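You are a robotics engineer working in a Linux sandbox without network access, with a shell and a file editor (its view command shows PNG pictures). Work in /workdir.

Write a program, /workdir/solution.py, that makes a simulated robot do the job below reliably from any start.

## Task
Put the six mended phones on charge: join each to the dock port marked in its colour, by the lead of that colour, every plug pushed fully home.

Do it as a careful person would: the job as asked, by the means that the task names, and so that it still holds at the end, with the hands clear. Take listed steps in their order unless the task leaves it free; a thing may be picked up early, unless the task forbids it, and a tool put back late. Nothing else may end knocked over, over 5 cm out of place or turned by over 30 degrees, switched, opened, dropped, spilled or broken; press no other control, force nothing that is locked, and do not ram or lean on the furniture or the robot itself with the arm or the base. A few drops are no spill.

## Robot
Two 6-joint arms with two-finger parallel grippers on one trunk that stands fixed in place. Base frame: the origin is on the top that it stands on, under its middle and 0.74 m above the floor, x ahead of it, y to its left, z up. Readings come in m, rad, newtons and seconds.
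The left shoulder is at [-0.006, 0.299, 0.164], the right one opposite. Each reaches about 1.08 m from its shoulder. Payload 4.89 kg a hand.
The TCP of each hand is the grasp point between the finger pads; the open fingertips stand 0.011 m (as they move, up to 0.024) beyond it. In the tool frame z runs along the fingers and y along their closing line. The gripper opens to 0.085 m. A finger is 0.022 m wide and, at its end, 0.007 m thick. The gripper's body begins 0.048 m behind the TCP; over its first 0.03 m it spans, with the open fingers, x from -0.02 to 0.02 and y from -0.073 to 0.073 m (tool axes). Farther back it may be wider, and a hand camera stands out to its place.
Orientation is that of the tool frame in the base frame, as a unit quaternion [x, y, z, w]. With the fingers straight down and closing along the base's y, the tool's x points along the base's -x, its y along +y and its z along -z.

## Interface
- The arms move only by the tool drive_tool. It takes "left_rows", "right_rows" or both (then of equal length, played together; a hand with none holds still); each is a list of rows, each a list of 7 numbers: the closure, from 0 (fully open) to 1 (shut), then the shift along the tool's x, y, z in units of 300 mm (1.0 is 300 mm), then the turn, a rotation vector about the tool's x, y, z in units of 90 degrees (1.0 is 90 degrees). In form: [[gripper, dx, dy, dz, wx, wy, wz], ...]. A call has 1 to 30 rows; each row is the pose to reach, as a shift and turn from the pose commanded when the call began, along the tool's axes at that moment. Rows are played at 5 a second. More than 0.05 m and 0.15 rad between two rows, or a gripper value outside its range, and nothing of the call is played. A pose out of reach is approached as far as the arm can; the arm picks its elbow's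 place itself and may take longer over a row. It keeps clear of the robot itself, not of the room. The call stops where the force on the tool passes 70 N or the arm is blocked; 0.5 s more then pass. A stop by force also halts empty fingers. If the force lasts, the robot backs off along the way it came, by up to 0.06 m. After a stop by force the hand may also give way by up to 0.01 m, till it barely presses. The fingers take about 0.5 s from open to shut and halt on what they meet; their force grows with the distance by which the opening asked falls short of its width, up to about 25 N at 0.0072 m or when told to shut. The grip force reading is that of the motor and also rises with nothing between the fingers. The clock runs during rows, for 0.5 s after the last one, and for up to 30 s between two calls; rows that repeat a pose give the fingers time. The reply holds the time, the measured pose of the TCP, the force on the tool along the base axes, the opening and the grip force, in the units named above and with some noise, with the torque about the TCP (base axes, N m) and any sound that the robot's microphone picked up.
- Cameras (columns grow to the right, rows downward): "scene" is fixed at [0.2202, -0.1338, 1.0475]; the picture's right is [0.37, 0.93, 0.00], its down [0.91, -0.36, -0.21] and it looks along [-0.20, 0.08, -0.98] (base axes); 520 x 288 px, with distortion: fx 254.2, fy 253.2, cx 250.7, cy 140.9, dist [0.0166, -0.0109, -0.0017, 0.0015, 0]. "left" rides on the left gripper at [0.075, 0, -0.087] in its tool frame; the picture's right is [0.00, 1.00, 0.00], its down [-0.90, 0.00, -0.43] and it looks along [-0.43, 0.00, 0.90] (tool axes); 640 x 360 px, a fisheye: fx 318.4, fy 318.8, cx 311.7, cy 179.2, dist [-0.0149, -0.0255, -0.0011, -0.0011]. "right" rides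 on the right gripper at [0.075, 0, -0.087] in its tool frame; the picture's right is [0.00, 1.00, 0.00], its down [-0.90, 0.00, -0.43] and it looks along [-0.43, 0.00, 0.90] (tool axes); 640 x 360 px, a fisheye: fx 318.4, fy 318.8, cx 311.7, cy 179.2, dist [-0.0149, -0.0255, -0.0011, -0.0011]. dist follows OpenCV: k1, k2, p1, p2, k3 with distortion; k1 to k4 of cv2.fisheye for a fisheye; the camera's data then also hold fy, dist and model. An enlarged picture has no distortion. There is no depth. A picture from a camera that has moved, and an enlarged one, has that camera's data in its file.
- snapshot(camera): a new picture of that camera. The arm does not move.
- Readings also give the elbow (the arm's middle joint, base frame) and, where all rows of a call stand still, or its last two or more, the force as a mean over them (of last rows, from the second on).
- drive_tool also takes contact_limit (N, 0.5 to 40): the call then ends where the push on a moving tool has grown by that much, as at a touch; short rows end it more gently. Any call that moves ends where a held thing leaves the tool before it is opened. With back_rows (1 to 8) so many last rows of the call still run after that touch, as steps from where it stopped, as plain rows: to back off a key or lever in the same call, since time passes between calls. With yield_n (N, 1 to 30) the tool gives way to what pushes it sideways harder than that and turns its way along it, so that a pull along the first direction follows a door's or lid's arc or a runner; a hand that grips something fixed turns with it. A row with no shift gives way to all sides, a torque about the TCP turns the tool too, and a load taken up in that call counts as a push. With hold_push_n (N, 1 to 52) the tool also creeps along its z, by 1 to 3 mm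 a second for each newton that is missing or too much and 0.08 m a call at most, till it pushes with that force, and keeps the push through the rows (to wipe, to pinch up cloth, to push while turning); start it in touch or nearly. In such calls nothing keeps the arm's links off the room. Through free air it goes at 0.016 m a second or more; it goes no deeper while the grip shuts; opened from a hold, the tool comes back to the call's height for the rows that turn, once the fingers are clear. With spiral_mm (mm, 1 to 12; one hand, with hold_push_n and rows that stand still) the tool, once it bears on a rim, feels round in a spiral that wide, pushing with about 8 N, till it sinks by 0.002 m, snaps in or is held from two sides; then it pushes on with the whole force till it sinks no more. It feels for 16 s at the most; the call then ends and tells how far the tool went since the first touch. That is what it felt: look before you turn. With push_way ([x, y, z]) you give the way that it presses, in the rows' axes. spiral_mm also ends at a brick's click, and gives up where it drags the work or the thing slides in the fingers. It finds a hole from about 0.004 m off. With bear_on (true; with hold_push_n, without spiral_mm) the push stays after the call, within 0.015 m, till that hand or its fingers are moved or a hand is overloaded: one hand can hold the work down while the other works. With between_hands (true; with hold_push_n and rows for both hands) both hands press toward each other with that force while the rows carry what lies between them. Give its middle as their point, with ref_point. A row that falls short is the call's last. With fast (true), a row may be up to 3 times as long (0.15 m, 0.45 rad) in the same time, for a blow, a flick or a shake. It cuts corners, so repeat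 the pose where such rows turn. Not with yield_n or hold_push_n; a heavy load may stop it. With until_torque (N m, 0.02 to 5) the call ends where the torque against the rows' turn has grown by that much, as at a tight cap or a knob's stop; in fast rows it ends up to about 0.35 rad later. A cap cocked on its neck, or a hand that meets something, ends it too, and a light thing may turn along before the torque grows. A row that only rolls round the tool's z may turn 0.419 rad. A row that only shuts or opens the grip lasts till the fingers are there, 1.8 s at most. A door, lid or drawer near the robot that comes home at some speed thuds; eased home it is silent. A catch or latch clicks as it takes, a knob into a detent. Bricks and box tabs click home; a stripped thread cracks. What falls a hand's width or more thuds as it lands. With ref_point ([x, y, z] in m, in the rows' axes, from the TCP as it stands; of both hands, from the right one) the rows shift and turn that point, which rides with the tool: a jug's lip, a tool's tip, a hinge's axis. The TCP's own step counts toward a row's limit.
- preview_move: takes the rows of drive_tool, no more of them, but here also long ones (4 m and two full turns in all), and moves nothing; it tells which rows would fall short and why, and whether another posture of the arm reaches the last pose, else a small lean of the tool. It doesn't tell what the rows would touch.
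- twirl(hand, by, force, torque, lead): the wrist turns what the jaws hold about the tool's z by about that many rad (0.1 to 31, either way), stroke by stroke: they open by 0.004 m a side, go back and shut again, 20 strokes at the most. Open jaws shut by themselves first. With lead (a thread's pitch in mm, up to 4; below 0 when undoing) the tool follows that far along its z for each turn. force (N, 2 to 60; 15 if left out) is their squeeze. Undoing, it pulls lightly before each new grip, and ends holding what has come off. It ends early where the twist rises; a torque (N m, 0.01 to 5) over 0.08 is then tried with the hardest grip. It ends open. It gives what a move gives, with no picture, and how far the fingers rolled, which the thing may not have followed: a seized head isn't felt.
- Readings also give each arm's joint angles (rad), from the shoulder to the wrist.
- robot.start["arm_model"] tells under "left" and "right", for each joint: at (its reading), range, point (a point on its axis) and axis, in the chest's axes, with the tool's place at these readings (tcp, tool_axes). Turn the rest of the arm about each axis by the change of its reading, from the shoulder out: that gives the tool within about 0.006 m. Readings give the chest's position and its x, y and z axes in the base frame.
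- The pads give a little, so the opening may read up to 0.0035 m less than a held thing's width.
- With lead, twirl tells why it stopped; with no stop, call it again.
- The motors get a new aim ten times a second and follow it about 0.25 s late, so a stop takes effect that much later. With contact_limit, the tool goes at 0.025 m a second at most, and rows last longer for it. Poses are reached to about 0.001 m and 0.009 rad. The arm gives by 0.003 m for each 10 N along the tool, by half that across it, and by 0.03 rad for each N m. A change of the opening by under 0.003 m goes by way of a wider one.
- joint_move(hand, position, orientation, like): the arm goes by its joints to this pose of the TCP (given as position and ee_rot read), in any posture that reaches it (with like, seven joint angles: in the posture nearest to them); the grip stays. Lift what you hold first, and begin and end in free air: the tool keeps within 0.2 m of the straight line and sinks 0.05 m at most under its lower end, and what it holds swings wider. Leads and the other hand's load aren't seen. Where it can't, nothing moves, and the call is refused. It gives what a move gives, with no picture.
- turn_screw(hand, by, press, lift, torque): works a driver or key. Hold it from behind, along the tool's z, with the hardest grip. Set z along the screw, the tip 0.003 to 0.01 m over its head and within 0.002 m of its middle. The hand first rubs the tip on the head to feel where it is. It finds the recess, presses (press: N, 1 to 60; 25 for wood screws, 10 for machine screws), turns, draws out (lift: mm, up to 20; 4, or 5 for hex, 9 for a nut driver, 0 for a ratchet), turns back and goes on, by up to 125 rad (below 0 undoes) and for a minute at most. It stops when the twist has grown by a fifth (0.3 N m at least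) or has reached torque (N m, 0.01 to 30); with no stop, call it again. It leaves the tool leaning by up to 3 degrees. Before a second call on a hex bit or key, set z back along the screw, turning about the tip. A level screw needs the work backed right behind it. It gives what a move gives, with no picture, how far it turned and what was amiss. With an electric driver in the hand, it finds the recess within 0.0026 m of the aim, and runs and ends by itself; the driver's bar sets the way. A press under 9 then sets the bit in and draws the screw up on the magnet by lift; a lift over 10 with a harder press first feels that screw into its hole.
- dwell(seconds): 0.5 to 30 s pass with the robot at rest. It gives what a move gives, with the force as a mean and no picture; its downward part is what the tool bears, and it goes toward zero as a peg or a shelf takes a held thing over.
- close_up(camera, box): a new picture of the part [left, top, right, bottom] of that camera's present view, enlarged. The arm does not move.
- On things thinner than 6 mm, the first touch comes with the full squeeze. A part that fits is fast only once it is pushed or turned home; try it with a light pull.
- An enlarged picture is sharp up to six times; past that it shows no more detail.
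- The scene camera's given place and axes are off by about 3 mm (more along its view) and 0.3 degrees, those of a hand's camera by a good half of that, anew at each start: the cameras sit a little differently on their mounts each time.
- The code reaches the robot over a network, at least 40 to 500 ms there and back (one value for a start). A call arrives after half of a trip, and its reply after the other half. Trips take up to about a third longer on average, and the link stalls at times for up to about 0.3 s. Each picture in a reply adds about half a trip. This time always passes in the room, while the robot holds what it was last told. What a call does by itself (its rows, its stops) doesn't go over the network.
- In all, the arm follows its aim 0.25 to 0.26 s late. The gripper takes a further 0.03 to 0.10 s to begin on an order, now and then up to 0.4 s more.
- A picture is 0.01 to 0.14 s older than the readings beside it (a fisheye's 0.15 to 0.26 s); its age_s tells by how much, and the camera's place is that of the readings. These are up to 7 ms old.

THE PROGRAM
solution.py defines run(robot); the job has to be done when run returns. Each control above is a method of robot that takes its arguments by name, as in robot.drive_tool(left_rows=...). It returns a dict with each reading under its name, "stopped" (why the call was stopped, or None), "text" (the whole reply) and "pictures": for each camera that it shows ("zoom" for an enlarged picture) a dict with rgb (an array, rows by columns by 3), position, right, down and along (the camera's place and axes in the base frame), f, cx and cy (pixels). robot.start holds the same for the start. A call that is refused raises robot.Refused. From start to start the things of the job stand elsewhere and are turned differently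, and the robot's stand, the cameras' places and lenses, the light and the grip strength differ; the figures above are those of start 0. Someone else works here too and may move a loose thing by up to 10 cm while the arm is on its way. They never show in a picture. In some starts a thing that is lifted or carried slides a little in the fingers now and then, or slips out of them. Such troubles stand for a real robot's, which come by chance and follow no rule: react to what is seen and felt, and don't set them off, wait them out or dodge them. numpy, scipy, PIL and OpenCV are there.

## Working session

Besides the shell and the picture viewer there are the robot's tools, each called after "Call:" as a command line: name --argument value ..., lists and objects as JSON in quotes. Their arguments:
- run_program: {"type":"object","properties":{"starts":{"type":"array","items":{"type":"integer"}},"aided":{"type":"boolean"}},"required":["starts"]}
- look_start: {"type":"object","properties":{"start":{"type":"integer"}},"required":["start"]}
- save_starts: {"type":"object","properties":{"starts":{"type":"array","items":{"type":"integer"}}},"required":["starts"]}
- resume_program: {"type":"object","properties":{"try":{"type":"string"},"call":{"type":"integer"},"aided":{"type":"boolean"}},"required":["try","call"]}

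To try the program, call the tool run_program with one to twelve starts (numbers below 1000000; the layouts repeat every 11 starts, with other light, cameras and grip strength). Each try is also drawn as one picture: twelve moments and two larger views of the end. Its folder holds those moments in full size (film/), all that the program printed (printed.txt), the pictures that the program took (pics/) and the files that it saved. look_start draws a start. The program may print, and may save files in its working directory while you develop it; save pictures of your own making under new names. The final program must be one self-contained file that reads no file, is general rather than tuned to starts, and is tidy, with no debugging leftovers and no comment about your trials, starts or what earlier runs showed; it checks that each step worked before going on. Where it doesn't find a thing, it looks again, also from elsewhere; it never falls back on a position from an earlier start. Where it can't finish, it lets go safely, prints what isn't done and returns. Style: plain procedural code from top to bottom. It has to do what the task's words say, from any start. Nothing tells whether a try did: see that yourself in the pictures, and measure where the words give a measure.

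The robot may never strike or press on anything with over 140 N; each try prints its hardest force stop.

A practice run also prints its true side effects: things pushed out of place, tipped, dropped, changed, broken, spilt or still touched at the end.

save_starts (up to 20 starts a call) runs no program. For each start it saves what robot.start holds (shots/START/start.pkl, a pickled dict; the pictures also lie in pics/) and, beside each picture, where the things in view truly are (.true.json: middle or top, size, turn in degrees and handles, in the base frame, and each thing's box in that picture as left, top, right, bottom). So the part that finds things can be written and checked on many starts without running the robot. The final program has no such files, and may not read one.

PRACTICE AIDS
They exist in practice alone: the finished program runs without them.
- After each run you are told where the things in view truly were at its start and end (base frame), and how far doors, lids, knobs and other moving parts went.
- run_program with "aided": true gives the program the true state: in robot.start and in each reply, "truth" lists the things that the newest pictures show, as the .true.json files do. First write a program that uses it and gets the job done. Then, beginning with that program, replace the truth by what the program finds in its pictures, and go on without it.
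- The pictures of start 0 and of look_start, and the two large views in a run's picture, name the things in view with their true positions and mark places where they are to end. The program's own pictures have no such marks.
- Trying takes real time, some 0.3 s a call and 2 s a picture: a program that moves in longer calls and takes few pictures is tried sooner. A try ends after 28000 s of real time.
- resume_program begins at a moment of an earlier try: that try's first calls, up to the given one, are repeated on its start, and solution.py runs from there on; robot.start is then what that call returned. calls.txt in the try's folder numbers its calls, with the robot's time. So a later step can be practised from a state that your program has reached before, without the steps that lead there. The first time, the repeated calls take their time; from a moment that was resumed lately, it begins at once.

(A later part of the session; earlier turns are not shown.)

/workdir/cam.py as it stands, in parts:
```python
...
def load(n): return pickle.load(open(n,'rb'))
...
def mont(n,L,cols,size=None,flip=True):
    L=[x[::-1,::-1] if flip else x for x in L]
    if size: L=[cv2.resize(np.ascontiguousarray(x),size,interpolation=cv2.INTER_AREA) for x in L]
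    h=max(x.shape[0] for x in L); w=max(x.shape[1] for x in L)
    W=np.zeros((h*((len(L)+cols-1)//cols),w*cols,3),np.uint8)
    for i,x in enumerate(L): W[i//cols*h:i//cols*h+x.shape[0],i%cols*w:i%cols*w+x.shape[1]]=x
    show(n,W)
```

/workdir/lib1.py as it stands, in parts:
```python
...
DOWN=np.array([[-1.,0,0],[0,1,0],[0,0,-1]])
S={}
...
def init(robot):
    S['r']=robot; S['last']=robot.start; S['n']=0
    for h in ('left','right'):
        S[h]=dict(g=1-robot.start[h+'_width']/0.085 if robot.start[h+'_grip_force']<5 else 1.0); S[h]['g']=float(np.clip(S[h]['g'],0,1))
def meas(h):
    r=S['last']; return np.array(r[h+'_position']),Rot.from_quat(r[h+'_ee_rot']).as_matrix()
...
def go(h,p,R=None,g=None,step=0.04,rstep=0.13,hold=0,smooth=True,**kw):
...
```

```bash
cd /workdir; cut -c1-260 runs/005_start0/printed.txt | grep -v "charging lead" | head -32; python3 -c "
from cam import *
d='runs/005_start0/'
mont('b',[load(d+n+'.pkl')['rgb'] for n in ['a0','a1','r1','r2','r3','r4','r5','a2']],2)
mont('a',[load(d+n+'.pkl')['rgb'] for n in ['z1','z2']],2)
"
```

```text
go right [ 0.33 -0.33  0.25] err [ 0.1 -0.1  1.3] [0.23 0.   0.11] F [-0.4, 0.3, 0.5] M [0.01, 0.02, -0.01] w 0.0851 0.1 None t 2.6 real 1.9 []
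go right [ 0.25 -0.33  0.15] err [31.9 -0.4 40.2] [-10.68  10.69 -35.41] F [0.5, 0.0, -0.3] M [0.03, 0.0, 0.01] w 0.0851 0.1 None t 6.0 real 2.4 ["right hand out of reach, approached as far as the arm can: row 14 (row 14: the arm would meet the robot's body; s
go left [0.25 0.2  0.25] err [ 0.6 -2.1 -0.3] [-0.11 -0.11  0.11] F [-0.1, 0.4, -0.3] M [0.01, -0.01, 0.02] w 0.0852 0.0 None t 8.3 real 2.3 []
go left [0.144  0.1353 0.06  ] err [-2.   2.7  0.5] [ 0.24  0.1  -0.4 ] F [-0.6, 0.5, -0.4] M [-0.02, -0.01, -0.03] w 0.0284 0.0 None t 11.3 real 2.0 []
go left [0.144  0.1353 0.035 ] err [0.3 1.4 0.7] [-0.34  0.03  0.05] F [0.5, 0.2, 0.0] M [0.0, 0.0, -0.03] w 0.0284 0.0 None t 12.7 real 1.5 []
go left [0.144  0.1353 0.035 ] err [ 0.5 -1.3 -0.5] [ 0.21 -0.25  0.05] F [-0.2, -0.2, 0.0] M [0.0, -0.01, -0.01] w 0.0284 0.1 None t 13.4 real 0.6 []
go left [0.144  0.1353 0.015 ] err [-0.5 -0.7  8.8] [ 0.22 -0.13  0.05] F [-0.2, -0.8, -0.4] M [0.0, -0.02, 0.02] w 0.0284 0.1 stopped in row 12 (left hand): the force on the tool changed by as much as was asked; the commanded pose now lies on the row's line, 
go left [0.144  0.1353 0.0258] err [0.4 0.3 0.6] [-0.09  0.35  0.05] F [-0.2, -0.3, 0.1] M [0.06, 0.0, 0.01] w 0.0284 0.0 None t 17.2 real 1.1 []
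go left [0.144  0.1353 0.0258] err [ 1.4 -0.2  0.8] [-0.25 -0.21  0.05] F [-0.5, -0.6, -0.5] M [0.05, 0.01, 0.04] w 0.0284 0.0 None t 18.0 real 0.6 []
go left [0.144  0.1353 0.0258] err [-0.3  0.5 -0.4] [0.47 0.08 0.17] F [-0.9, -1.0, -0.3] M [-0.01, -0.01, 0.0] w 0.016 24.5 None t 19.4 real 1.2 []
go left [0.144  0.1353 0.08  ] err [-0.4  0.8 -0.3] [-0.22  0.13 -0.18] F [-0.4, 1.0, 0.4] M [-0.02, -0.01, 0.01] w 0.016 24.9 None t 21.5 real 2.6 []
    {'name': 'blue small plug', 'centre': [0.154, 0.181, 0.004], 'size': [0.012, 0.007, 0.036], 'yaw': -99.0, 'tilt': 90, 'foot_top_z': [0.0, 0.009]}
    {'name': 'blue large plug', 'centre': [0.146, 0.136, 0.059], 'size': [0.016, 0.009, 0.041], 'yaw': -99.0, 'tilt': 90, 'foot_top_z': [0.054, 0.064]}
go left [0.144  0.1353 0.16  ] err [-0.4 -1.   0.4] [-0.22  0.13 -0.18] F [0.5, -0.3, 0.0] M [0.02, -0.01, 0.01] w 0.016 25.0 None t 24.0 real 3.6 []
    {'name': 'blue small plug', 'centre': [0.158, 0.181, 0.01], 'size': [0.012, 0.007, 0.036], 'yaw': -82.0, 'tilt': 63, 'foot_top_z': [-0.003, 0.024]}
    {'name': 'blue large plug', 'centre': [0.146, 0.134, 0.14], 'size': [0.016, 0.009, 0.041], 'yaw': -99.0, 'tilt': 90, 'foot_top_z': [0.135, 0.144]}
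go left [0.18  0.135 0.25 ] err [-0.7  0.9 -0.4] [ 0.11 -0.34  0.  ] F [0.3, 0.3, 0.0] M [0.01, -0.03, 0.01] w 0.016 24.5 None t 26.7 real 4.8 []
    {'name': 'blue small plug', 'centre': [0.154, 0.177, 0.017], 'size': [0.012, 0.007, 0.036], 'yaw': -18.0, 'tilt': 31, 'foot_top_z': [-0.002, 0.037]}
    {'name': 'blue large plug', 'centre': [0.182, 0.136, 0.229], 'size': [0.016, 0.009, 0.041], 'yaw': -90.0, 'tilt': 91, 'foot_top_z': [0.224, 0.234]}
go left [0.18 0.   0.25] err [ 1.2 -1.  -0.4] [ 0.   -0.11  0.  ] F [0.0, -0.9, -0.1] M [-0.03, 0.01, -0.03] w 0.016 25.1 None t 29.9 real 5.2 []
    {'name': 'blue small plug', 'centre': [0.124, 0.087, 0.017], 'size': [0.012, 0.007, 0.036], 'yaw': 27.0, 'tilt': 35, 'foot_top_z': [-0.002, 0.036]}
    {'name': 'blue large plug', 'centre': [0.184, -0.001, 0.229], 'size': [0.016, 0.009, 0.041], 'yaw': -90.0, 'tilt': 91, 'foot_top_z': [0.224, 0.234]}
go right [ 0.3  -0.5   0.25] err [-17.8 168.2 -59.8] [-10.75  10.8  -35.49] F [-0.7, 0.4, -0.5] M [0.04, -0.01, 0.0] w 0.0851 0.0 None t 31.2 real 1.6 ["right hand out of reach, approached as far as the arm can: row 2 (row 2: the arm would meet the robot's bod
go left [ 0.17  -0.162  0.25 ] err [ 0.5 -1.2  0.2] [-0.11  0.34  0.  ] F [0.0, -0.1, -0.6] M [-0.01, -0.01, -0.03] w 0.016 24.4 None t 34.7 real 6.9 []
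go left [ 0.17  -0.162  0.12 ] err [-1.5  1.4 61.4] [-0.23  0.34  0.  ] F [0.2, -0.4, 0.3] M [0.01, 0.01, 0.01] w 0.016 24.3 None t 36.9 real 3.6 ['left hand out of reach, approached as far as the arm can: row 8 (row 8: the arm would meet the other arm; short 
    {'name': 'blue small plug', 'centre': [0.109, -0.047, 0.018], 'size': [0.012, 0.007, 0.036], 'yaw': 43.0, 'tilt': 41, 'foot_top_z': [0.0, 0.036]}
    {'name': 'blue large plug', 'centre': [0.171, -0.161, 0.161], 'size': [0.016, 0.009, 0.041], 'yaw': -90.0, 'tilt': 90, 'foot_top_z': [0.156, 0.166]}
go left [ 0.17  -0.162  0.047] err [ -1.6   1.2 132.6] [-0.11  0.34  0.  ] F [-0.2, 0.1, -0.4] M [-0.01, -0.02, -0.01] w 0.016 25.3 None t 38.0 real 1.2 ['left hand out of reach, approached as far as the arm can: row 2 (row 2: the arm would meet the other arm;
    {'name': 'blue small plug', 'centre': [0.109, -0.047, 0.018], 'size': [0.012, 0.007, 0.036], 'yaw': 43.0, 'tilt': 41, 'foot_top_z': [0.0, 0.036]}
    {'name': 'blue large plug', 'centre': [0.171, -0.161, 0.159], 'size': [0.016, 0.009, 0.041], 'yaw': -90.0, 'tilt': 90, 'foot_top_z': [0.154, 0.163]}
go left [ 0.188 -0.162  0.047] err [-19.6   1.2 132.7] [-0.11  0.34  0.  ] F [0.7, -0.1, 0.0] M [0.01, 0.03, -0.01] w 0.016 24.5 None t 39.0 real 1.0 ['left hand out of reach, approached as far as the arm can: row 2 (row 2: the arm would meet the other arm; sh
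    {'name': 'blue small plug', 'centre': [0.109, -0.047, 0.018], 'size': [0.012, 0.007, 0.036], 'yaw': 43.0, 'tilt': 41, 'foot_top_z': [0.0, 0.036]}
```

View /workdir/v/b.png

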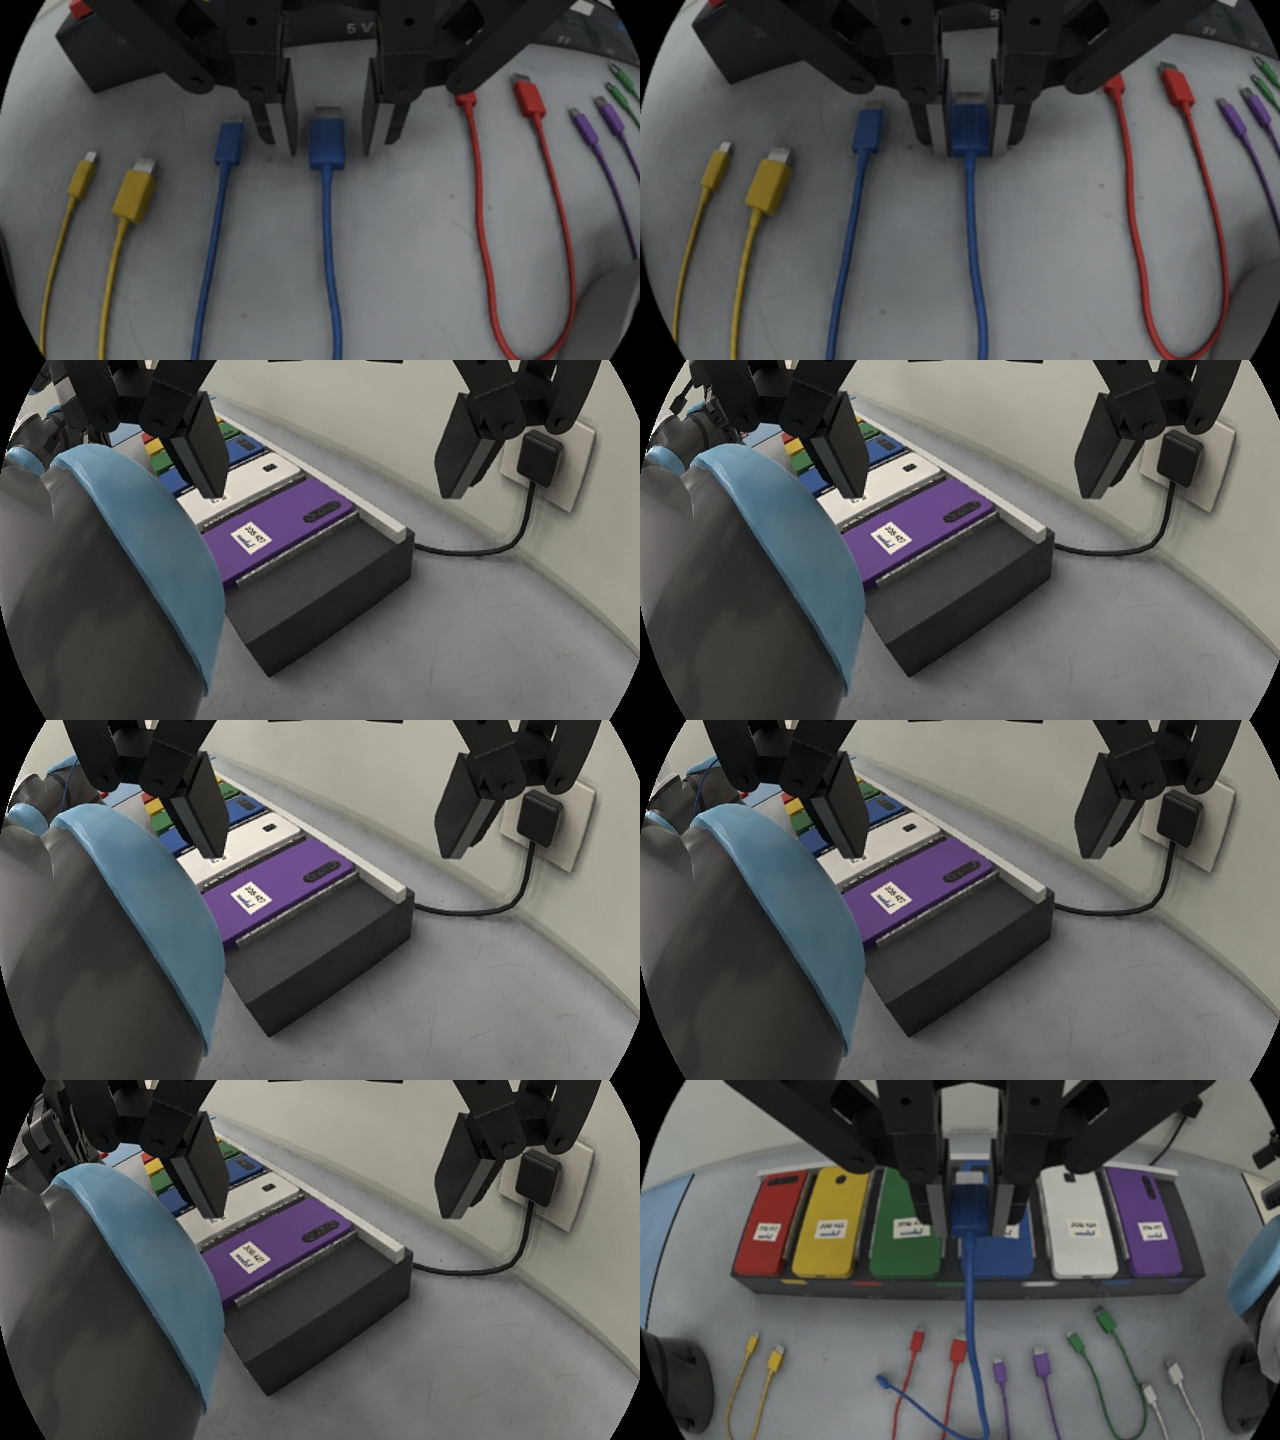

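View /workdir/v/a.png

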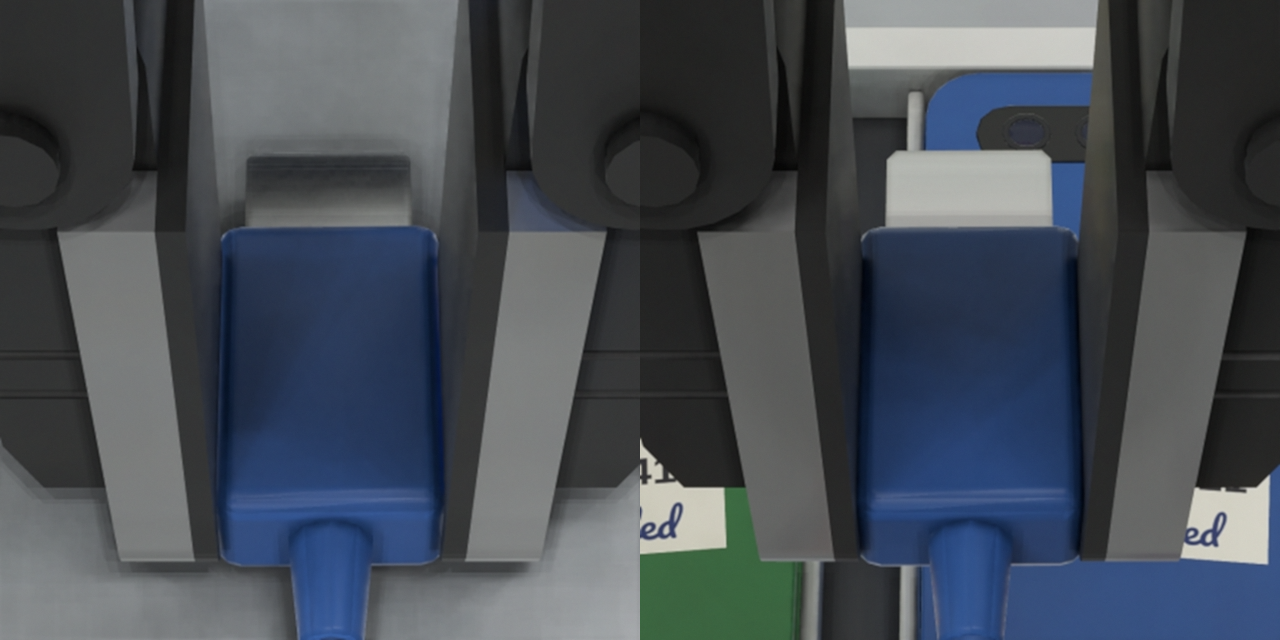

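```bash
cd /workdir; grep -n "stopped in" runs/005_start0/printed.txt; cat > kin.py <<'EOF'
import numpy as np
from scipy.spatial.transform import Rotation as Rot
def fk(model,q,chest=np.array([0,0,0.164])):
    R=np.eye(3); t=np.zeros(3); pts=[]
    for i in range(7):
        p=np.array(model['point'][i]); a=np.array(model['axis'][i])
        pts.append(R@p+t+chest)
        if np.any(a):
            Ri=Rot.from_rotvec(a/np.linalg.norm(a)*(q[i]-model['at'][i])).as_matrix()
            t=R@(p-Ri@p)+t; R=R@Ri
    return R@np.array(model['tcp'])+t+chest, R@np.array(model['tool_axes']).T, pts
EOF
python3 -c "
from kin import *; import pickle
np.set_printoptions(precision=4,suppress=True)
s=pickle.load(open('shots/0/start.pkl','rb'))
for h in ['left','right']:
  for q in ([0,0,0,np.pi/2,np.pi/2,np.pi/2,0],[-2.3,-0.3,0,2.0,1.7,np.pi/2,0],[0,0,0,np.pi/2,np.pi/2,np.pi/2+0.3,0],[0,0,0,np.pi/2,np.pi/2,np.pi/2,0.3]):
    p,R,pts=fk(s['arm_model'][h],q); print(h,q,p,R,np.array(pts),sep='\n')
" | head -60
cat lib1.py kin.py > solution.py; cat >> solution.py <<'EOF'
np.set_printoptions(precision=2,suppress=True,linewidth=200)
def run(robot):
    init(robot)
    h='left'
    go('right',[0.35,-0.45,0.3],DOWN)
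    go(h,[0.18,0.1,0.12],DOWN)
    r=robot.dwell(seconds=3); S['last']=r
    p0,R0=meas(h); cmd=np.zeros(3)
    def rep(tag,r):
        S['last']=r; p,R=meas(h)
        print(tag,'cmd',cmd*1000,'err',(p-p0-cmd)*1000,np.degrees(Rot.from_matrix(R@R0.T).as_rotvec()),r['left_joint angles'],r['t'])
    def mv(d,n,hold=0):
        nonlocal cmd
        d=np.array(d)/1000; cmd=cmd+d; t=DOWN.T@d/0.3
        rows=[[0.8,*map(float,t*k/n),0,0,0] for k in range(1,n+1)]; rows+=[rows[-1]]*hold
        rep(f'mv {d*1000} {n}',robot.drive_tool(left_rows=rows))
    def dw(s): rep('   dwell',robot.dwell(seconds=s))
    mv([0,0,0],3); mv([0,0,0],1); mv([0,0,0],1)
    for d in ([0,1,0],[0,1,0],[0,-1,0],[0,-1,0],[0,0,1],[0,0,-1],[1,0,0],[-1,0,0]):
        mv(d,1); dw(1)
    for k in range(8): mv([0,0.3,0],1)
    for k in range(8): mv([0,-0.3,0],1)
    for k in range(6): mv([0,0,0.3],1)
    for k in range(6): mv([0,0,-0.3],1)
    for k in range(10): mv([2,0,0],2)
    for k in range(3):
        mv([-20,0,0],4); dw(0.5); dw(2); mv([20,0,0],20); dw(2)
    mv([0,0,30],1); dw(0.5); dw(2); dw(5)
EOF
```

```text
7:go left [0.144  0.1353 0.015 ] err [-0.5 -0.7  8.8] [ 0.22 -0.13  0.05] F [-0.2, -0.8, -0.4] M [0.0, -0.02, 0.02] w 0.0284 0.1 stopped in row 12 (left hand): the force on the tool changed by as much as was asked; the commanded pose now lies on the row's line, as far along as the tool got t 16.5 real 2.1 ["stopped in row 12 (left hand): the force on the tool changed by as much as was asked; the commanded pose now lies on the row's line, as far along as the tool got"]
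left
[0, 0, 0, 1.5707963267948966, 1.5707963267948966, 1.5707963267948966, 0]
[0.5521 0.286  0.3469]
[[-1.     -0.0001 -0.    ]
 [-0.0001  1.      0.    ]
 [ 0.      0.     -1.    ]]
[[0.06   0.42   0.164 ]
 [0.06   0.282  0.164 ]
 [0.06   0.282  0.164 ]
 [0.06   0.413  0.5891]
 [0.452  0.4131 0.589 ]
 [0.452  0.286  0.589 ]
 [0.5521 0.2861 0.489 ]]
left
[-2.3, -0.3, 0, 2.0, 1.7, 1.5707963267948966, 0]
[-0.082   0.7801  0.2775]
[[ 0.6663 -0.7457  0.    ]
 [-0.7457 -0.6663 -0.    ]
 [ 0.      0.     -1.    ]]
[[ 0.06    0.42    0.164 ]
 [ 0.1629  0.5119  0.164 ]
 [ 0.1629  0.5119  0.164 ]
 [ 0.1489  0.331   0.5701]
 [-0.1102  0.6209  0.5195]
 [-0.0154  0.7055  0.5195]
 [-0.0821  0.7801  0.4196]]
left
[0, 0, 0, 1.5707963267948966, 1.5707963267948966, 1.8707963267948966, 0]
[0.5521 0.3575 0.3578]
[[-1.     -0.0001 -0.0001]
 [-0.0001  0.9553  0.2955]
 [ 0.      0.2955 -0.9553]]
[[0.06   0.42   0.164 ]
 [0.06   0.282  0.164 ]
 [0.06   0.282  0.164 ]
 [0.06   0.413  0.5891]
 [0.452  0.4131 0.589 ]
 [0.452  0.286  0.589 ]
 [0.5521 0.3156 0.4935]]
left
[0, 0, 0, 1.5707963267948966, 1.5707963267948966, 1.5707963267948966, 0.3]
[0.5521 0.286  0.3469]
[[-0.9553 -0.2956 -0.    ]
 [-0.2956  0.9553  0.    ]
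 [ 0.      0.     -1.    ]]
[[0.06   0.42   0.164 ]
 [0.06   0.282  0.164 ]
 [0.06   0.282  0.164 ]
 [0.06   0.413  0.5891]
 [0.452  0.4131 0.589 ]
 [0.452  0.286  0.589 ]
 [0.5521 0.2861 0.489 ]]
right
[0, 0, 0, 1.5707963267948966, 1.5707963267948966, 1.5707963267948966, 0]
[ 0.5521 -0.2861  0.347 ]
[[-1.      0.      0.0001]
 [ 0.      1.     -0.    ]
 [-0.0001 -0.     -1.    ]]
[[ 0.06   -0.42    0.164 ]
 [ 0.06   -0.282   0.164 ]
```

Call:
run_program --starts '[0]'

```text
start 0: the program ran to its end; ended at 109 s after 79 calls; force stops 0; side effects: none; picture: runs/006_start0/film.png
truly, at the start (base frame, m): red charging lead middle [0.084, 0.049, 0.002]; red small plug middle [0.171, 0.055, 0.004], turned -101.0 degrees; red large plug middle [0.162, 0.01, 0.005], turned -101.0 degrees; yellow charging lead middle [0.062, 0.281, 0.002]; yellow small plug middle [0.15, 0.274, 0.004], turned -109.0 degrees; yellow large plug middle [0.134, 0.231, 0.005], turned -109.0 degrees; green charging lead middle [0.1, -0.173, 0.002]; green small plug middle [0.166, -0.121, 0.004], turned -61.0 degrees; green large plug middle [0.189, -0.161, 0.005], turned -61.0 degrees; blue charging lead middle [0.067, 0.172, 0.002]; blue small plug middle [0.154, 0.18, 0.004], turned -99.0 degrees; blue large plug middle [0.146, 0.135, 0.005], turned -99.0 degrees; white charging lead middle [0.029, -0.268, 0.002]; white small plug middle [0.095, -0.211, 0.004], turned -65.0 degrees; white large plug middle [0.115, -0.253, 0.005], turned -65.0 degrees; purple charging lead middle [0.057, -0.07, 0.002]
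truly, at the end (base frame, m): red charging lead middle [0.084, 0.049, 0.002]; red small plug middle [0.171, 0.055, 0.004], turned -101.0 degrees; red large plug middle [0.162, 0.01, 0.005], turned -101.0 degrees; yellow charging lead middle [0.062, 0.281, 0.002]; yellow small plug middle [0.15, 0.274, 0.004], turned -109.0 degrees; yellow large plug middle [0.134, 0.231, 0.005], turned -109.0 degrees; green charging lead middle [0.1, -0.173, 0.002]; green small plug middle [0.166, -0.121, 0.004], turned -61.0 degrees; green large plug middle [0.189, -0.161, 0.005], turned -61.0 degrees; blue charging lead middle [0.067, 0.172, 0.002]; blue small plug middle [0.154, 0.18, 0.004], turned -99.0 degrees; blue large plug middle [0.146, 0.135, 0.005], turned -99.0 degrees; white charging lead middle [0.029, -0.268, 0.002]; white small plug middle [0.095, -0.211, 0.004], turned -65.0 degrees; white large plug middle [0.115, -0.253, 0.005], turned -65.0 degrees; purple charging lead middle [0.057, -0.07, 0.002]
.773, -0.255, 0.0, 2.403, 2.149, 1.571, 0.775] 60.6
mv [2. 0. 0.] 2 cmd [18.  0.  0.] err [-0.7  0.6 -2. ] [0. 0. 0.] [0.773, -0.253, 0.0, 2.402, 2.149, 1.571, 0.773] 61.6
mv [2. 0. 0.] 2 cmd [20.  0.  0.] err [-0.3  0.5 -1. ] [0. 0. 0.] [0.768, -0.251, 0.0, 2.396, 2.147, 1.571, 0.77] 62.5
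mv [-20.   0.   0.] 4 cmd [0. 0. 0.] err [-0.3  1.2 -1.4] [ 0.    0.   -0.11] [0.812, -0.276, 0.0, 2.416, 2.14, 1.571, 0.812] 63.9
   dwell cmd [0. 0. 0.] err [-0.2  1.1 -1.3] [0. 0. 0.] [0.812, -0.276, 0.0, 2.414, 2.14, 1.571, 0.812] 65.0
   dwell cmd [0. 0. 0.] err [-0.2  1.1 -1.3] [0. 0. 0.] [0.812, -0.276, 0.0, 2.414, 2.14, 1.571, 0.812] 67.5
mv [20.  0.  0.] 20 cmd [20.  0.  0.] err [ 0.1  1.  -2.4] [0. 0. 0.] [0.766, -0.25, 0.0, 2.4, 2.15, 1.571, 0.766] 72.1
   dwell cmd [20.  0.  0.] err [ 0.   1.  -2.4] [0. 0. 0.] [0.766, -0.25, 0.0, 2.4, 2.15, 1.571, 0.766] 74.6
mv [-20.   0.   0.] 4 cmd [0. 0. 0.] err [-0.1  1.6 -2.4] [ 0.    0.   -0.11] [0.81, -0.274, 0.0, 2.417, 2.143, 1.571, 0.812] 76.0
   dwell cmd [0. 0. 0.] err [-0.   1.6 -2.4] [0. 0. 0.] [0.81, -0.274, 0.0, 2.417, 2.143, 1.571, 0.81] 77.1
   dwell cmd [0. 0. 0.] err [-0.   1.6 -2.4] [0. 0. 0.] [0.81, -0.274, 0.0, 2.417, 2.143, 1.571, 0.81] 79.6
mv [20.  0.  0.] 20 cmd [20.  0.  0.] err [ 0.   1.5 -1.8] [0. 0. 0.] [0.764, -0.251, 0.0, 2.4, 2.149, 1.571, 0.766] 84.2
   dwell cmd [20.  0.  0.] err [-0.1  1.5 -1.8] [0. 0. 0.] [0.764, -0.251, 0.0, 2.4, 2.149, 1.571, 0.766] 86.7
mv [-20.   0.   0.] 4 cmd [0. 0. 0.] err [-1.3  1.5 -1.6] [ 0.    0.   -0.11] [0.813, -0.278, 0.0, 2.417, 2.14, 1.571, 0.815] 88.1
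   dwell cmd [0. 0. 0.] err [-1.2  1.5 -1.6] [0. 0. 0.] [0.813, -0.278, 0.0, 2.417, 2.14, 1.571, 0.813] 89.2
   dwell cmd [0. 0. 0.] err [-1.2  1.5 -1.6] [0. 0. 0.] [0.813, -0.278, 0.0, 2.417, 2.14, 1.571, 0.813] 91.7
mv [20.  0.  0.] 20 cmd [20.  0.  0.] err [ 0.4  1.6 -1.4] [0. 0. 0.] [0.764, -0.253, 0.0, 2.4, 2.147, 1.571, 0.764] 96.3
   dwell cmd [20.  0.  0.] err [ 0.3  1.7 -1.4] [0. 0. 0.] [0.764, -0.253, 0.0, 2.4, 2.147, 1.571, 0.764] 98.8
mv [ 0.  0. 30.] 1 cmd [20.  0. 30.] err [ 0.5 -0.1 -1. ] [-0.11 -0.   -0.11] [0.768, -0.3, 0.0, 2.342, 2.044, 1.571, 0.768] 99.6
   dwell cmd [20.  0. 30.] err [ 0.7 -0.1 -0.8] [0. 0. 0.] [0.766, -0.298, 0.0, 2.34, 2.042, 1.571, 0.768] 100.7
   dwell cmd [20.  0. 30.] err [ 0.7 -0.1 -0.8] [0. 0. 0.] [0.766, -0.298, 0.0, 2.34, 2.042, 1.571, 0.768] 103.2
   dwell cmd [20.  0. 30.] err [ 0.7 -0.1 -0.8] [0. 0. 0.] [0.766, -0.298, 0.0, 2.34, 2.042, 1.571, 0.768] 108.8
```

```bash
cd /workdir; cut -c1-170 runs/006_start0/printed.txt | head -62
```

```text
go right [ 0.35 -0.45  0.3 ] err [-0.9 -0.5  0.6] [0.23 0.   0.11] F [-0.4, 0.2, 0.6] M [0.01, 0.02, -0.01] w 0.0851 0.1 None t 3.0 real 2.2 []
go left [0.18 0.1  0.12] err [-0.1 -1.6  0.9] [0.   0.   0.11] F [-0.6, -0.4, 0.5] M [-0.02, 0.03, 0.01] w 0.0852 0.0 None t 6.1 real 2.5 []
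mv [0. 0. 0.] 3 cmd [0. 0. 0.] err [-0.1  0.1  0. ] [0. 0. 0.] [0.813, -0.274, 0.0, 2.41, 2.136, 1.571, 0.815] 11.2
mv [0. 0. 0.] 1 cmd [0. 0. 0.] err [-0.1  0.1  0. ] [0. 0. 0.] [0.813, -0.274, 0.0, 2.41, 2.136, 1.571, 0.815] 12.0
mv [0. 0. 0.] 1 cmd [0. 0. 0.] err [-0.1  0.1  0. ] [0. 0. 0.] [0.813, -0.274, 0.0, 2.41, 2.136, 1.571, 0.815] 12.8
mv [0. 1. 0.] 1 cmd [0. 1. 0.] err [-0.5  0.3 -1. ] [ 0.    0.   -0.11] [0.812, -0.278, 0.0, 2.414, 2.138, 1.571, 0.812] 13.6
   dwell cmd [0. 1. 0.] err [-0.4  0.4 -0.9] [0. 0. 0.] [0.812, -0.278, 0.0, 2.414, 2.138, 1.571, 0.812] 15.1
mv [0. 1. 0.] 1 cmd [0. 2. 0.] err [-0.1  0.3 -0.8] [0. 0. 0.] [0.808, -0.279, 0.0, 2.416, 2.136, 1.571, 0.808] 15.9
   dwell cmd [0. 2. 0.] err [-0.2  0.3 -0.8] [0. 0. 0.] [0.808, -0.279, 0.0, 2.416, 2.136, 1.571, 0.81] 17.4
mv [ 0. -1.  0.] 1 cmd [0. 1. 0.] err [-0.2  1.3 -0.8] [0. 0. 0.] [0.808, -0.279, 0.0, 2.416, 2.136, 1.571, 0.81] 18.2
   dwell cmd [0. 1. 0.] err [-0.2  1.3 -0.8] [0. 0. 0.] [0.808, -0.279, 0.0, 2.416, 2.136, 1.571, 0.81] 19.8
mv [ 0. -1.  0.] 1 cmd [0. 0. 0.] err [ 1.   1.9 -0.7] [0. 0. 0.] [0.806, -0.278, 0.0, 2.414, 2.138, 1.571, 0.808] 20.5
   dwell cmd [0. 0. 0.] err [ 0.9  1.9 -0.7] [0. 0. 0.] [0.806, -0.278, 0.0, 2.416, 2.138, 1.571, 0.808] 22.1
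mv [0. 0. 1.] 1 cmd [0. 0. 1.] err [ 1.   1.8 -0.8] [0. 0. 0.] [0.806, -0.279, 0.0, 2.414, 2.135, 1.571, 0.808] 22.9
   dwell cmd [0. 0. 1.] err [ 0.9  1.8 -0.9] [0. 0. 0.] [0.806, -0.279, 0.0, 2.414, 2.135, 1.571, 0.808] 24.4
mv [ 0.  0. -1.] 1 cmd [0. 0. 0.] err [ 0.5  1.  -1. ] [ 0.    0.   -0.11] [0.81, -0.274, 0.0, 2.414, 2.138, 1.571, 0.812] 25.2
   dwell cmd [0. 0. 0.] err [ 0.6  1.  -1. ] [0. 0. 0.] [0.81, -0.276, 0.0, 2.414, 2.138, 1.571, 0.81] 26.7
mv [1. 0. 0.] 1 cmd [1. 0. 0.] err [ 1.   2.2 -1.2] [0. 0. 0.] [0.803, -0.278, 0.0, 2.416, 2.138, 1.571, 0.805] 27.5
   dwell cmd [1. 0. 0.] err [ 1.   2.2 -1.2] [0. 0. 0.] [0.803, -0.276, 0.0, 2.414, 2.138, 1.571, 0.805] 29.1
mv [-1.  0.  0.] 1 cmd [0. 0. 0.] err [ 0.8  1.6 -1.1] [ 0.    0.   -0.11] [0.808, -0.276, 0.0, 2.414, 2.138, 1.571, 0.808] 29.8
   dwell cmd [0. 0. 0.] err [ 0.8  1.6 -1.1] [0. 0. 0.] [0.808, -0.276, 0.0, 2.414, 2.138, 1.571, 0.808] 31.4
mv [0.  0.3 0. ] 1 cmd [0.  0.3 0. ] err [ 1.1  2.1 -1.1] [0. 0. 0.] [0.805, -0.279, 0.0, 2.416, 2.138, 1.571, 0.806] 32.1
mv [0.  0.3 0. ] 1 cmd [0.  0.6 0. ] err [ 1.1  1.8 -1.1] [0. 0. 0.] [0.805, -0.279, 0.0, 2.416, 2.138, 1.571, 0.806] 32.9
mv [0.  0.3 0. ] 1 cmd [0.  0.9 0. ] err [ 1.1  1.5 -1.1] [0. 0. 0.] [0.805, -0.279, 0.0, 2.416, 2.138, 1.571, 0.806] 33.7
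mv [0.  0.3 0. ] 1 cmd [0.  1.2 0. ] err [ 0.   2.6 -1.8] [-0.11 -0.    0.  ] [0.805, -0.284, 0.0, 2.421, 2.138, 1.571, 0.805] 34.5
mv [0.  0.3 0. ] 1 cmd [0.  1.5 0. ] err [ 0.   2.  -1.2] [ 0.    0.   -0.11] [0.805, -0.283, 0.0, 2.419, 2.136, 1.571, 0.806] 35.2
mv [0.  0.3 0. ] 1 cmd [0.  1.8 0. ] err [ 0.   1.7 -1.3] [0. 0. 0.] [0.805, -0.283, 0.0, 2.419, 2.136, 1.571, 0.806] 36.0
mv [0.  0.3 0. ] 1 cmd [0.  2.1 0. ] err [-0.8  1.9 -2.1] [ 0.    0.   -0.11] [0.806, -0.283, 0.0, 2.423, 2.14, 1.571, 0.808] 36.8
mv [0.  0.3 0. ] 1 cmd [0.  2.4 0. ] err [ 0.1  1.2 -2.1] [0. 0. 0.] [0.805, -0.281, 0.0, 2.421, 2.14, 1.571, 0.806] 37.5
mv [ 0.  -0.3  0. ] 1 cmd [0.  2.1 0. ] err [ 0.1  1.3 -1. ] [0. 0. 0.] [0.805, -0.283, 0.0, 2.419, 2.136, 1.571, 0.806] 38.3
mv [ 0.  -0.3  0. ] 1 cmd [0.  1.8 0. ] err [-0.2  1.  -1.2] [ 0.    0.   -0.11] [0.808, -0.281, 0.0, 2.417, 2.138, 1.571, 0.81] 39.0
mv [ 0.  -0.3  0. ] 1 cmd [0.  1.5 0. ] err [-0.2  1.3 -1.1] [0. 0. 0.] [0.808, -0.281, 0.0, 2.417, 2.138, 1.571, 0.808] 39.8
mv [ 0.  -0.3  0. ] 1 cmd [0.  1.2 0. ] err [-0.2  1.6 -1.1] [0. 0. 0.] [0.808, -0.281, 0.0, 2.417, 2.138, 1.571, 0.808] 40.6
mv [ 0.  -0.3  0. ] 1 cmd [0.  0.9 0. ] err [ 0.7  1.4 -1.2] [0. 0. 0.] [0.806, -0.278, 0.0, 2.416, 2.138, 1.571, 0.808] 41.4
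mv [ 0.  -0.3  0. ] 1 cmd [0.  0.6 0. ] err [ 0.9  1.8 -2.4] [0. 0. 0.] [0.806, -0.276, 0.0, 2.417, 2.142, 1.571, 0.808] 42.1
mv [ 0.  -0.3  0. ] 1 cmd [0.  0.3 0. ] err [ 0.8  2.1 -2.4] [0. 0. 0.] [0.806, -0.276, 0.0, 2.419, 2.142, 1.571, 0.808] 42.9
mv [ 0.  -0.3  0. ] 1 cmd [0. 0. 0.] err [ 0.   1.3 -1.2] [ 0.    0.   -0.11] [0.81, -0.276, 0.0, 2.416, 2.14, 1.571, 0.81] 43.6
mv [0.  0.  0.3] 1 cmd [0.  0.  0.3] err [ 0.1  1.3 -1.5] [0. 0. 0.] [0.81, -0.276, 0.0, 2.416, 2.14, 1.571, 0.81] 44.4
mv [0.  0.  0.3] 1 cmd [0.  0.  0.6] err [ 0.1  1.3 -1.8] [0. 0. 0.] [0.81, -0.276, 0.0, 2.416, 2.14, 1.571, 0.81] 45.2
mv [0.  0.  0.3] 1 cmd [0.  0.  0.9] err [-0.6  1.7 -1.1] [ 0.    0.   -0.11] [0.812, -0.279, 0.0, 2.416, 2.135, 1.571, 0.812] 46.0
mv [0.  0.  0.3] 1 cmd [0.  0.  1.2] err [-0.6  1.7 -1.4] [0. 0. 0.] [0.812, -0.279, 0.0, 2.414, 2.135, 1.571, 0.812] 46.7
mv [0.  0.  0.3] 1 cmd [0.  0.  1.5] err [-0.6  1.7 -1.7] [0. 0. 0.] [0.812, -0.279, 0.0, 2.414, 2.135, 1.571, 0.812] 47.5
mv [0.  0.  0.3] 1 cmd [0.  0.  1.8] err [-0.8  1.8 -0.6] [0. 0. 0.] [0.812, -0.283, 0.0, 2.412, 2.129, 1.571, 0.812] 48.2
mv [ 0.   0.  -0.3] 1 cmd [0.  0.  1.5] err [-0.7  1.7 -1.5] [0. 0. 0.] [0.812, -0.281, 0.0, 2.414, 2.133, 1.571, 0.812] 49.0
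mv [ 0.   0.  -0.3] 1 cmd [0.  0.  1.2] err [-0.7  1.7 -1.1] [ 0.    0.   -0.11] [0.812, -0.281, 0.0, 2.414, 2.133, 1.571, 0.812] 49.8
mv [ 0.   0.  -0.3] 1 cmd [0.  0.  0.9] err [ 0.2  1.4 -1.8] [0. 0. 0.] [0.81, -0.278, 0.0, 2.414, 2.138, 1.571, 0.81] 50.6
mv [ 0.   0.  -0.3] 1 cmd [0.  0.  0.6] err [-0.2  1.4 -1. ] [0. 0. 0.] [0.81, -0.278, 0.0, 2.414, 2.136, 1.571, 0.812] 51.3
mv [ 0.   0.  -0.3] 1 cmd [0.  0.  0.3] err [-0.2  1.4 -0.7] [0. 0. 0.] [0.81, -0.278, 0.0, 2.414, 2.136, 1.571, 0.812] 52.1
mv [ 0.   0.  -0.3] 1 cmd [0. 0. 0.] err [ 0.4  2.4 -1.4] [0. 0. 0.] [0.806, -0.279, 0.0, 2.417, 2.14, 1.571, 0.808] 52.9
mv [2. 0. 0.] 2 cmd [2. 0. 0.] err [ 0.5  2.4 -1.6] [0. 0. 0.] [0.801, -0.278, 0.0, 2.416, 2.14, 1.571, 0.803] 53.8
mv [2. 0. 0.] 2 cmd [4. 0. 0.] err [ 0.3  1.9 -2.7] [0. 0. 0.] [0.799, -0.271, 0.0, 2.416, 2.145, 1.571, 0.799] 54.8
mv [2. 0. 0.] 2 cmd [6. 0. 0.] err [ 0.3  1.1 -2.7] [0. 0. 0.] [0.796, -0.265, 0.0, 2.412, 2.147, 1.571, 0.798] 55.8
mv [2. 0. 0.] 2 cmd [8. 0. 0.] err [ 0.3  2.1 -2.4] [0. 0. 0.] [0.789, -0.267, 0.0, 2.412, 2.145, 1.571, 0.791] 56.7
mv [2. 0. 0.] 2 cmd [10.  0.  0.] err [-0.3  1.4 -1.7] [0. 0. 0.] [0.787, -0.264, 0.0, 2.409, 2.145, 1.571, 0.789] 57.7
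mv [2. 0. 0.] 2 cmd [12.  0.  0.] err [ 1.   1.3 -1.6] [0. 0. 0.] [0.78, -0.26, 0.0, 2.405, 2.145, 1.571, 0.782] 58.7
mv [2. 0. 0.] 2 cmd [14.  0.  0.] err [ 0.1  0.9 -1.7] [0. 0. 0.] [0.78, -0.258, 0.0, 2.403, 2.147, 1.571, 0.78] 59.6
mv [2. 0. 0.] 2 cmd [16.  0.  0.] err [ 0.3  0.9 -1.8] [0. 0. 0.] [0.773, -0.255, 0.0, 2.403, 2.149, 1.571, 0.775] 60.6
mv [2. 0. 0.] 2 cmd [18.  0.  0.] err [-0.7  0.6 -2. ] [0. 0. 0.] [0.773, -0.253, 0.0, 2.402, 2.149, 1.571, 0.773] 61.6
mv [2. 0. 0.] 2 cmd [20.  0.  0.] err [-0.3  0.5 -1. ] [0. 0. 0.] [0.768, -0.251, 0.0, 2.396, 2.147, 1.571, 0.77] 62.5
mv [-20.   0.   0.] 4 cmd [0. 0. 0.] err [-0.3  1.2 -1.4] [ 0.    0.   -0.11] [0.812, -0.276, 0.0, 2.416, 2.14, 1.571, 0.812] 63.9
   dwell cmd [0. 0. 0.] err [-0.2  1.1 -1.3] [0. 0. 0.] [0.812, -0.276, 0.0, 2.414, 2.14, 1.571, 0.812] 65.0
   dwell cmd [0. 0. 0.] err [-0.2  1.1 -1.3] [0. 0. 0.] [0.812, -0.276, 0.0, 2.414, 2.14, 1.571, 0.812] 67.5
```

```bash
cd /workdir; cat > lib2.py <<'EOF'
import numpy as np, cv2, pickle, time
from scipy.spatial.transform import Rotation as Rot
np.set_printoptions(precision=4,suppress=True,linewidth=200)
DOWN=np.array([[-1.,0,0],[0,1,0],[0,0,-1]])
S={}
def Rz(a): return Rot.from_rotvec([0,0,a]).as_matrix()
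def Ry(a): return Rot.from_rotvec([0,a,0]).as_matrix()
def Rx(a): return Rot.from_rotvec([a,0,0]).as_matrix()
def meas(h):
    r=S['last']; return np.array(r[h+'_position']),Rot.from_quat(r[h+'_ee_rot']).as_matrix()
def init(robot):
    S['r']=robot; S['last']=robot.start
    for h in ('left','right'):
        p,R=meas(h)
        S[h]=dict(p=p,R=R,n=1,g=float(np.clip(1-robot.start[h+'_width']/0.085,0,1)) if robot.start[h+'_grip_force']<5 else 1.0)
def clo(w): return float(np.clip(1-w/0.085,0,1))
def rows_for(h,poses,g):
    s=S[h]
    return [[float(g),*map(float,s['R'].T@(p-s['p'])/0.3),*map(float,Rot.from_matrix(s['R'].T@R).as_rotvec()/(np.pi/2))] for p,R in poses]
def play(h,poses,g=None,quiet=False,**kw):
    s=S[h]; g=s['g'] if g is None else g; t0=time.time()
    for i in range(0,len(poses),30):
        part=poses[i:i+30]; p0=s['p']
        r=S['r'].drive_tool(**{h+'_rows':rows_for(h,part,g)},**kw)
        S['last']=r; s['g']=g
        mp,mR=meas(h); p,R=part[-1]
        trav=np.linalg.norm(p-p0)
        if r['stopped'] and 'contact_limit' in kw:
            d=(p-p0)/trav; s['p']=p0+d*((mp-p0)@d); s['R']=R; break
        if r['stopped'] or np.linalg.norm(mp-p)>0.008 or 'hold_push_n' in kw:
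            s['p'],s['R'],s['n']=mp,mR,1; break
        s['n']=1+1/(1/s['n']+(trav/0.15)**2); k=1/s['n']
        if np.linalg.norm(r[h+'_force'])>2.5: k=0
        s['p']=p+k*(mp-p); s['R']=Rot.from_rotvec(k*Rot.from_matrix(mR@R.T).as_rotvec()).as_matrix()@R
    extra=[l for l in r['text'].split('\n') if not l.startswith(('left_','right_','t:','chest','left joints','right joints','stopped in'))]
    if not quiet: print('go',h,np.round(p,4),'err',np.round((mp-p)*1000,1),np.round(np.degrees(Rot.from_matrix(mR@R.T).as_rotvec()),1),'F',r[h+'_force'],'M',r[h+'_moment'],'w',r[h+'_width'],r[h+'_grip_force'],(r['stopped'] or '')[:60],'t',r['t'],'real',round(time.time()-t0,1),extra)
    return r
def line(a,b,step=0.03,rstep=0.13,smooth=True):
    (p0,R0),(p,R)=a,b; p=np.array(p,float)
    w=Rot.from_matrix(R@R0.T).as_rotvec()
    n=max(1,int(np.ceil(max(np.linalg.norm(p-p0)/step,np.linalg.norm(w)/rstep)*(1.55 if smooth else 1))))
    u=np.arange(1,n+1)/n
    if smooth: u=u*u*(3-2*u)
    return [(p0+(p-p0)*k,Rot.from_rotvec(w*k).as_matrix()@R0) for k in u]
def go(h,p,R=None,g=None,step=0.04,hold=0,smooth=True,**kw):
    s=S[h]; P=line((s['p'],s['R']),(p,s['R'] if R is None else R),step,smooth=smooth)
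    return play(h,P+[P[-1]]*hold,g,**kw)
def via(h,pts,R=None,step=0.025,**kw):
    s=S[h]; a=(s['p'],s['R']); P=[]
    for p in pts:
        P+=line(a,(p,a[1] if R is None else R),step,smooth=False); a=P[-1]
    return play(h,P,**kw)
def swing(h,ang,rad,z,yaw):
    s=S[h]; sg=1 if h=='left' else -1; b=np.array([0.06,0.42*sg,0])
    d=s['p']-b; a0=np.arctan2(d[1],d[0]); r0=np.hypot(d[0],d[1]); y0=np.arctan2(-s['R'][1,0],-s['R'][0,0])
    n=int(np.ceil(max(abs(ang-a0)*max(rad,r0)+abs(rad-r0)+abs(z-d[2]),abs(yaw-y0)*0.3)/0.04))+1
    P=[]
    for k in np.arange(1,n+1)/n:
        a=a0+(ang-a0)*k; r=r0+(rad-r0)*k
        P.append((b+[r*np.cos(a),r*np.sin(a),d[2]+(z-d[2])*k],Rz(y0+(yaw-y0)*k)@DOWN))
    return play(h,P)
def park(h):
    sg=1 if h=='left' else -1
    return swing(h,sg*1.9,0.38,0.3,sg*1.9)
def save(name,pic,h=None):
    d=dict(pic)
    if h in('left','right'): d['tcp'],d['R']=meas(h); d['width']=S['last'][h+'_width']
    d['truth']=S.get('truth')
    pickle.dump(d,open(name+'.pkl','wb'))
def project(c,P):
    Q=(np.asarray(P,float)-c['position'])@np.array([c['right'],c['down'],c['along']]).T
    x,y,z=Q
    r=np.hypot(x,y)+1e-12; t=np.arctan2(r,z); k=c['dist']; t2=t*t
    d=t*(1+t2*(k[0]+t2*(k[1]+t2*(k[2]+t2*k[3]))))
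    return np.array([c['cx']+c['f']*d*x/r,c['cy']+c['fy']*d*y/r])
def snap(h,name):
    r=S['r'].snapshot(camera=h); c=r['pictures'][h]; S['truth']=r.get('truth'); save(name,c,h); return c
def zoombox(h,box,name):
    r=S['r'].close_up(camera=h,box=box); S['truth']=r.get('truth'); save(name,r['pictures']['zoom'],h)
def zoom(h,c,P,half,name):
    u,v=project(c,P)
    zoombox(h,[int(u-half),int(v-half),int(u+half),int(v+half)],name)
def truth(col,show=True):
    t=S['truth'] or []; t=t['things'] if isinstance(t,dict) else t; o={}
    for x in t:
        if col in x['name'] and 'plug' in x['name']:
            o[x['name'].split()[1]]=x
            if show: print('   ',x['name'],x['centre'],x['yaw'],x.get('tilt'),x['foot_top_z'])
    return o
def prev(h,poses,tag=''):
    t=S['r'].preview_move(**{h+'_rows':rows_for(h,poses,0.7)})['text'].replace('\n',' | ')
    return t
EOF
cat lib2.py > solution.py; cat >> solution.py <<'EOF'
def run(robot):
    init(robot)
    r=park('right'); print(r['right_joint angles'])
    h='left'
    go(h,[0.25,0.2,0.25],DOWN)
    a=np.radians(-9); f=np.array([np.cos(a),np.sin(a),0]); R=Rz(a)@DOWN
    c=np.array([0.146,0.135,0])-0.003*f
    go(h,c+[0,0,0.05],R,g=clo(0.028))
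    go(h,c+[0,0,0.0255],R)
    go(h,c+[0,0,0.0255],R,g=1,hold=3)
    print('grasp z',meas(h)[0])
    via(h,[c+[0,0,0.2],[0.2,0.135,0.34]],DOWN,step=0.03)
    zoombox('scene',[200,100,400,270],'s1'); truth('blue')
    via(h,[[0.335,-0.03,0.41]],DOWN,step=0.03)
    S['last']=robot.dwell(seconds=1)
    snap(h,'a1'); truth('blue')
    zoombox('scene',[170,120,340,290],'s2'); truth('blue')
    via(h,[[0.335,-0.03,0.36],[0.29,-0.03,0.32]],DOWN,step=0.015)
    snap(h,'a2'); truth('blue')
    via(h,[[0.20,-0.04,0.24]],DOWN,step=0.015)
    snap(h,'a3'); truth('blue')
    via(h,[[0.16,-0.12,0.14],[0.17,-0.162,0.08],[0.17,-0.162,0.047]],DOWN,step=0.015)
    snap(h,'a4'); truth('blue')
    go(h,[0.188,-0.162,0.047])
    zoombox(h,[252,190,372,310],'z1'); truth('blue')
    go(h,[0.188,-0.162,0.047])
EOF
```

```text
(no output)
```

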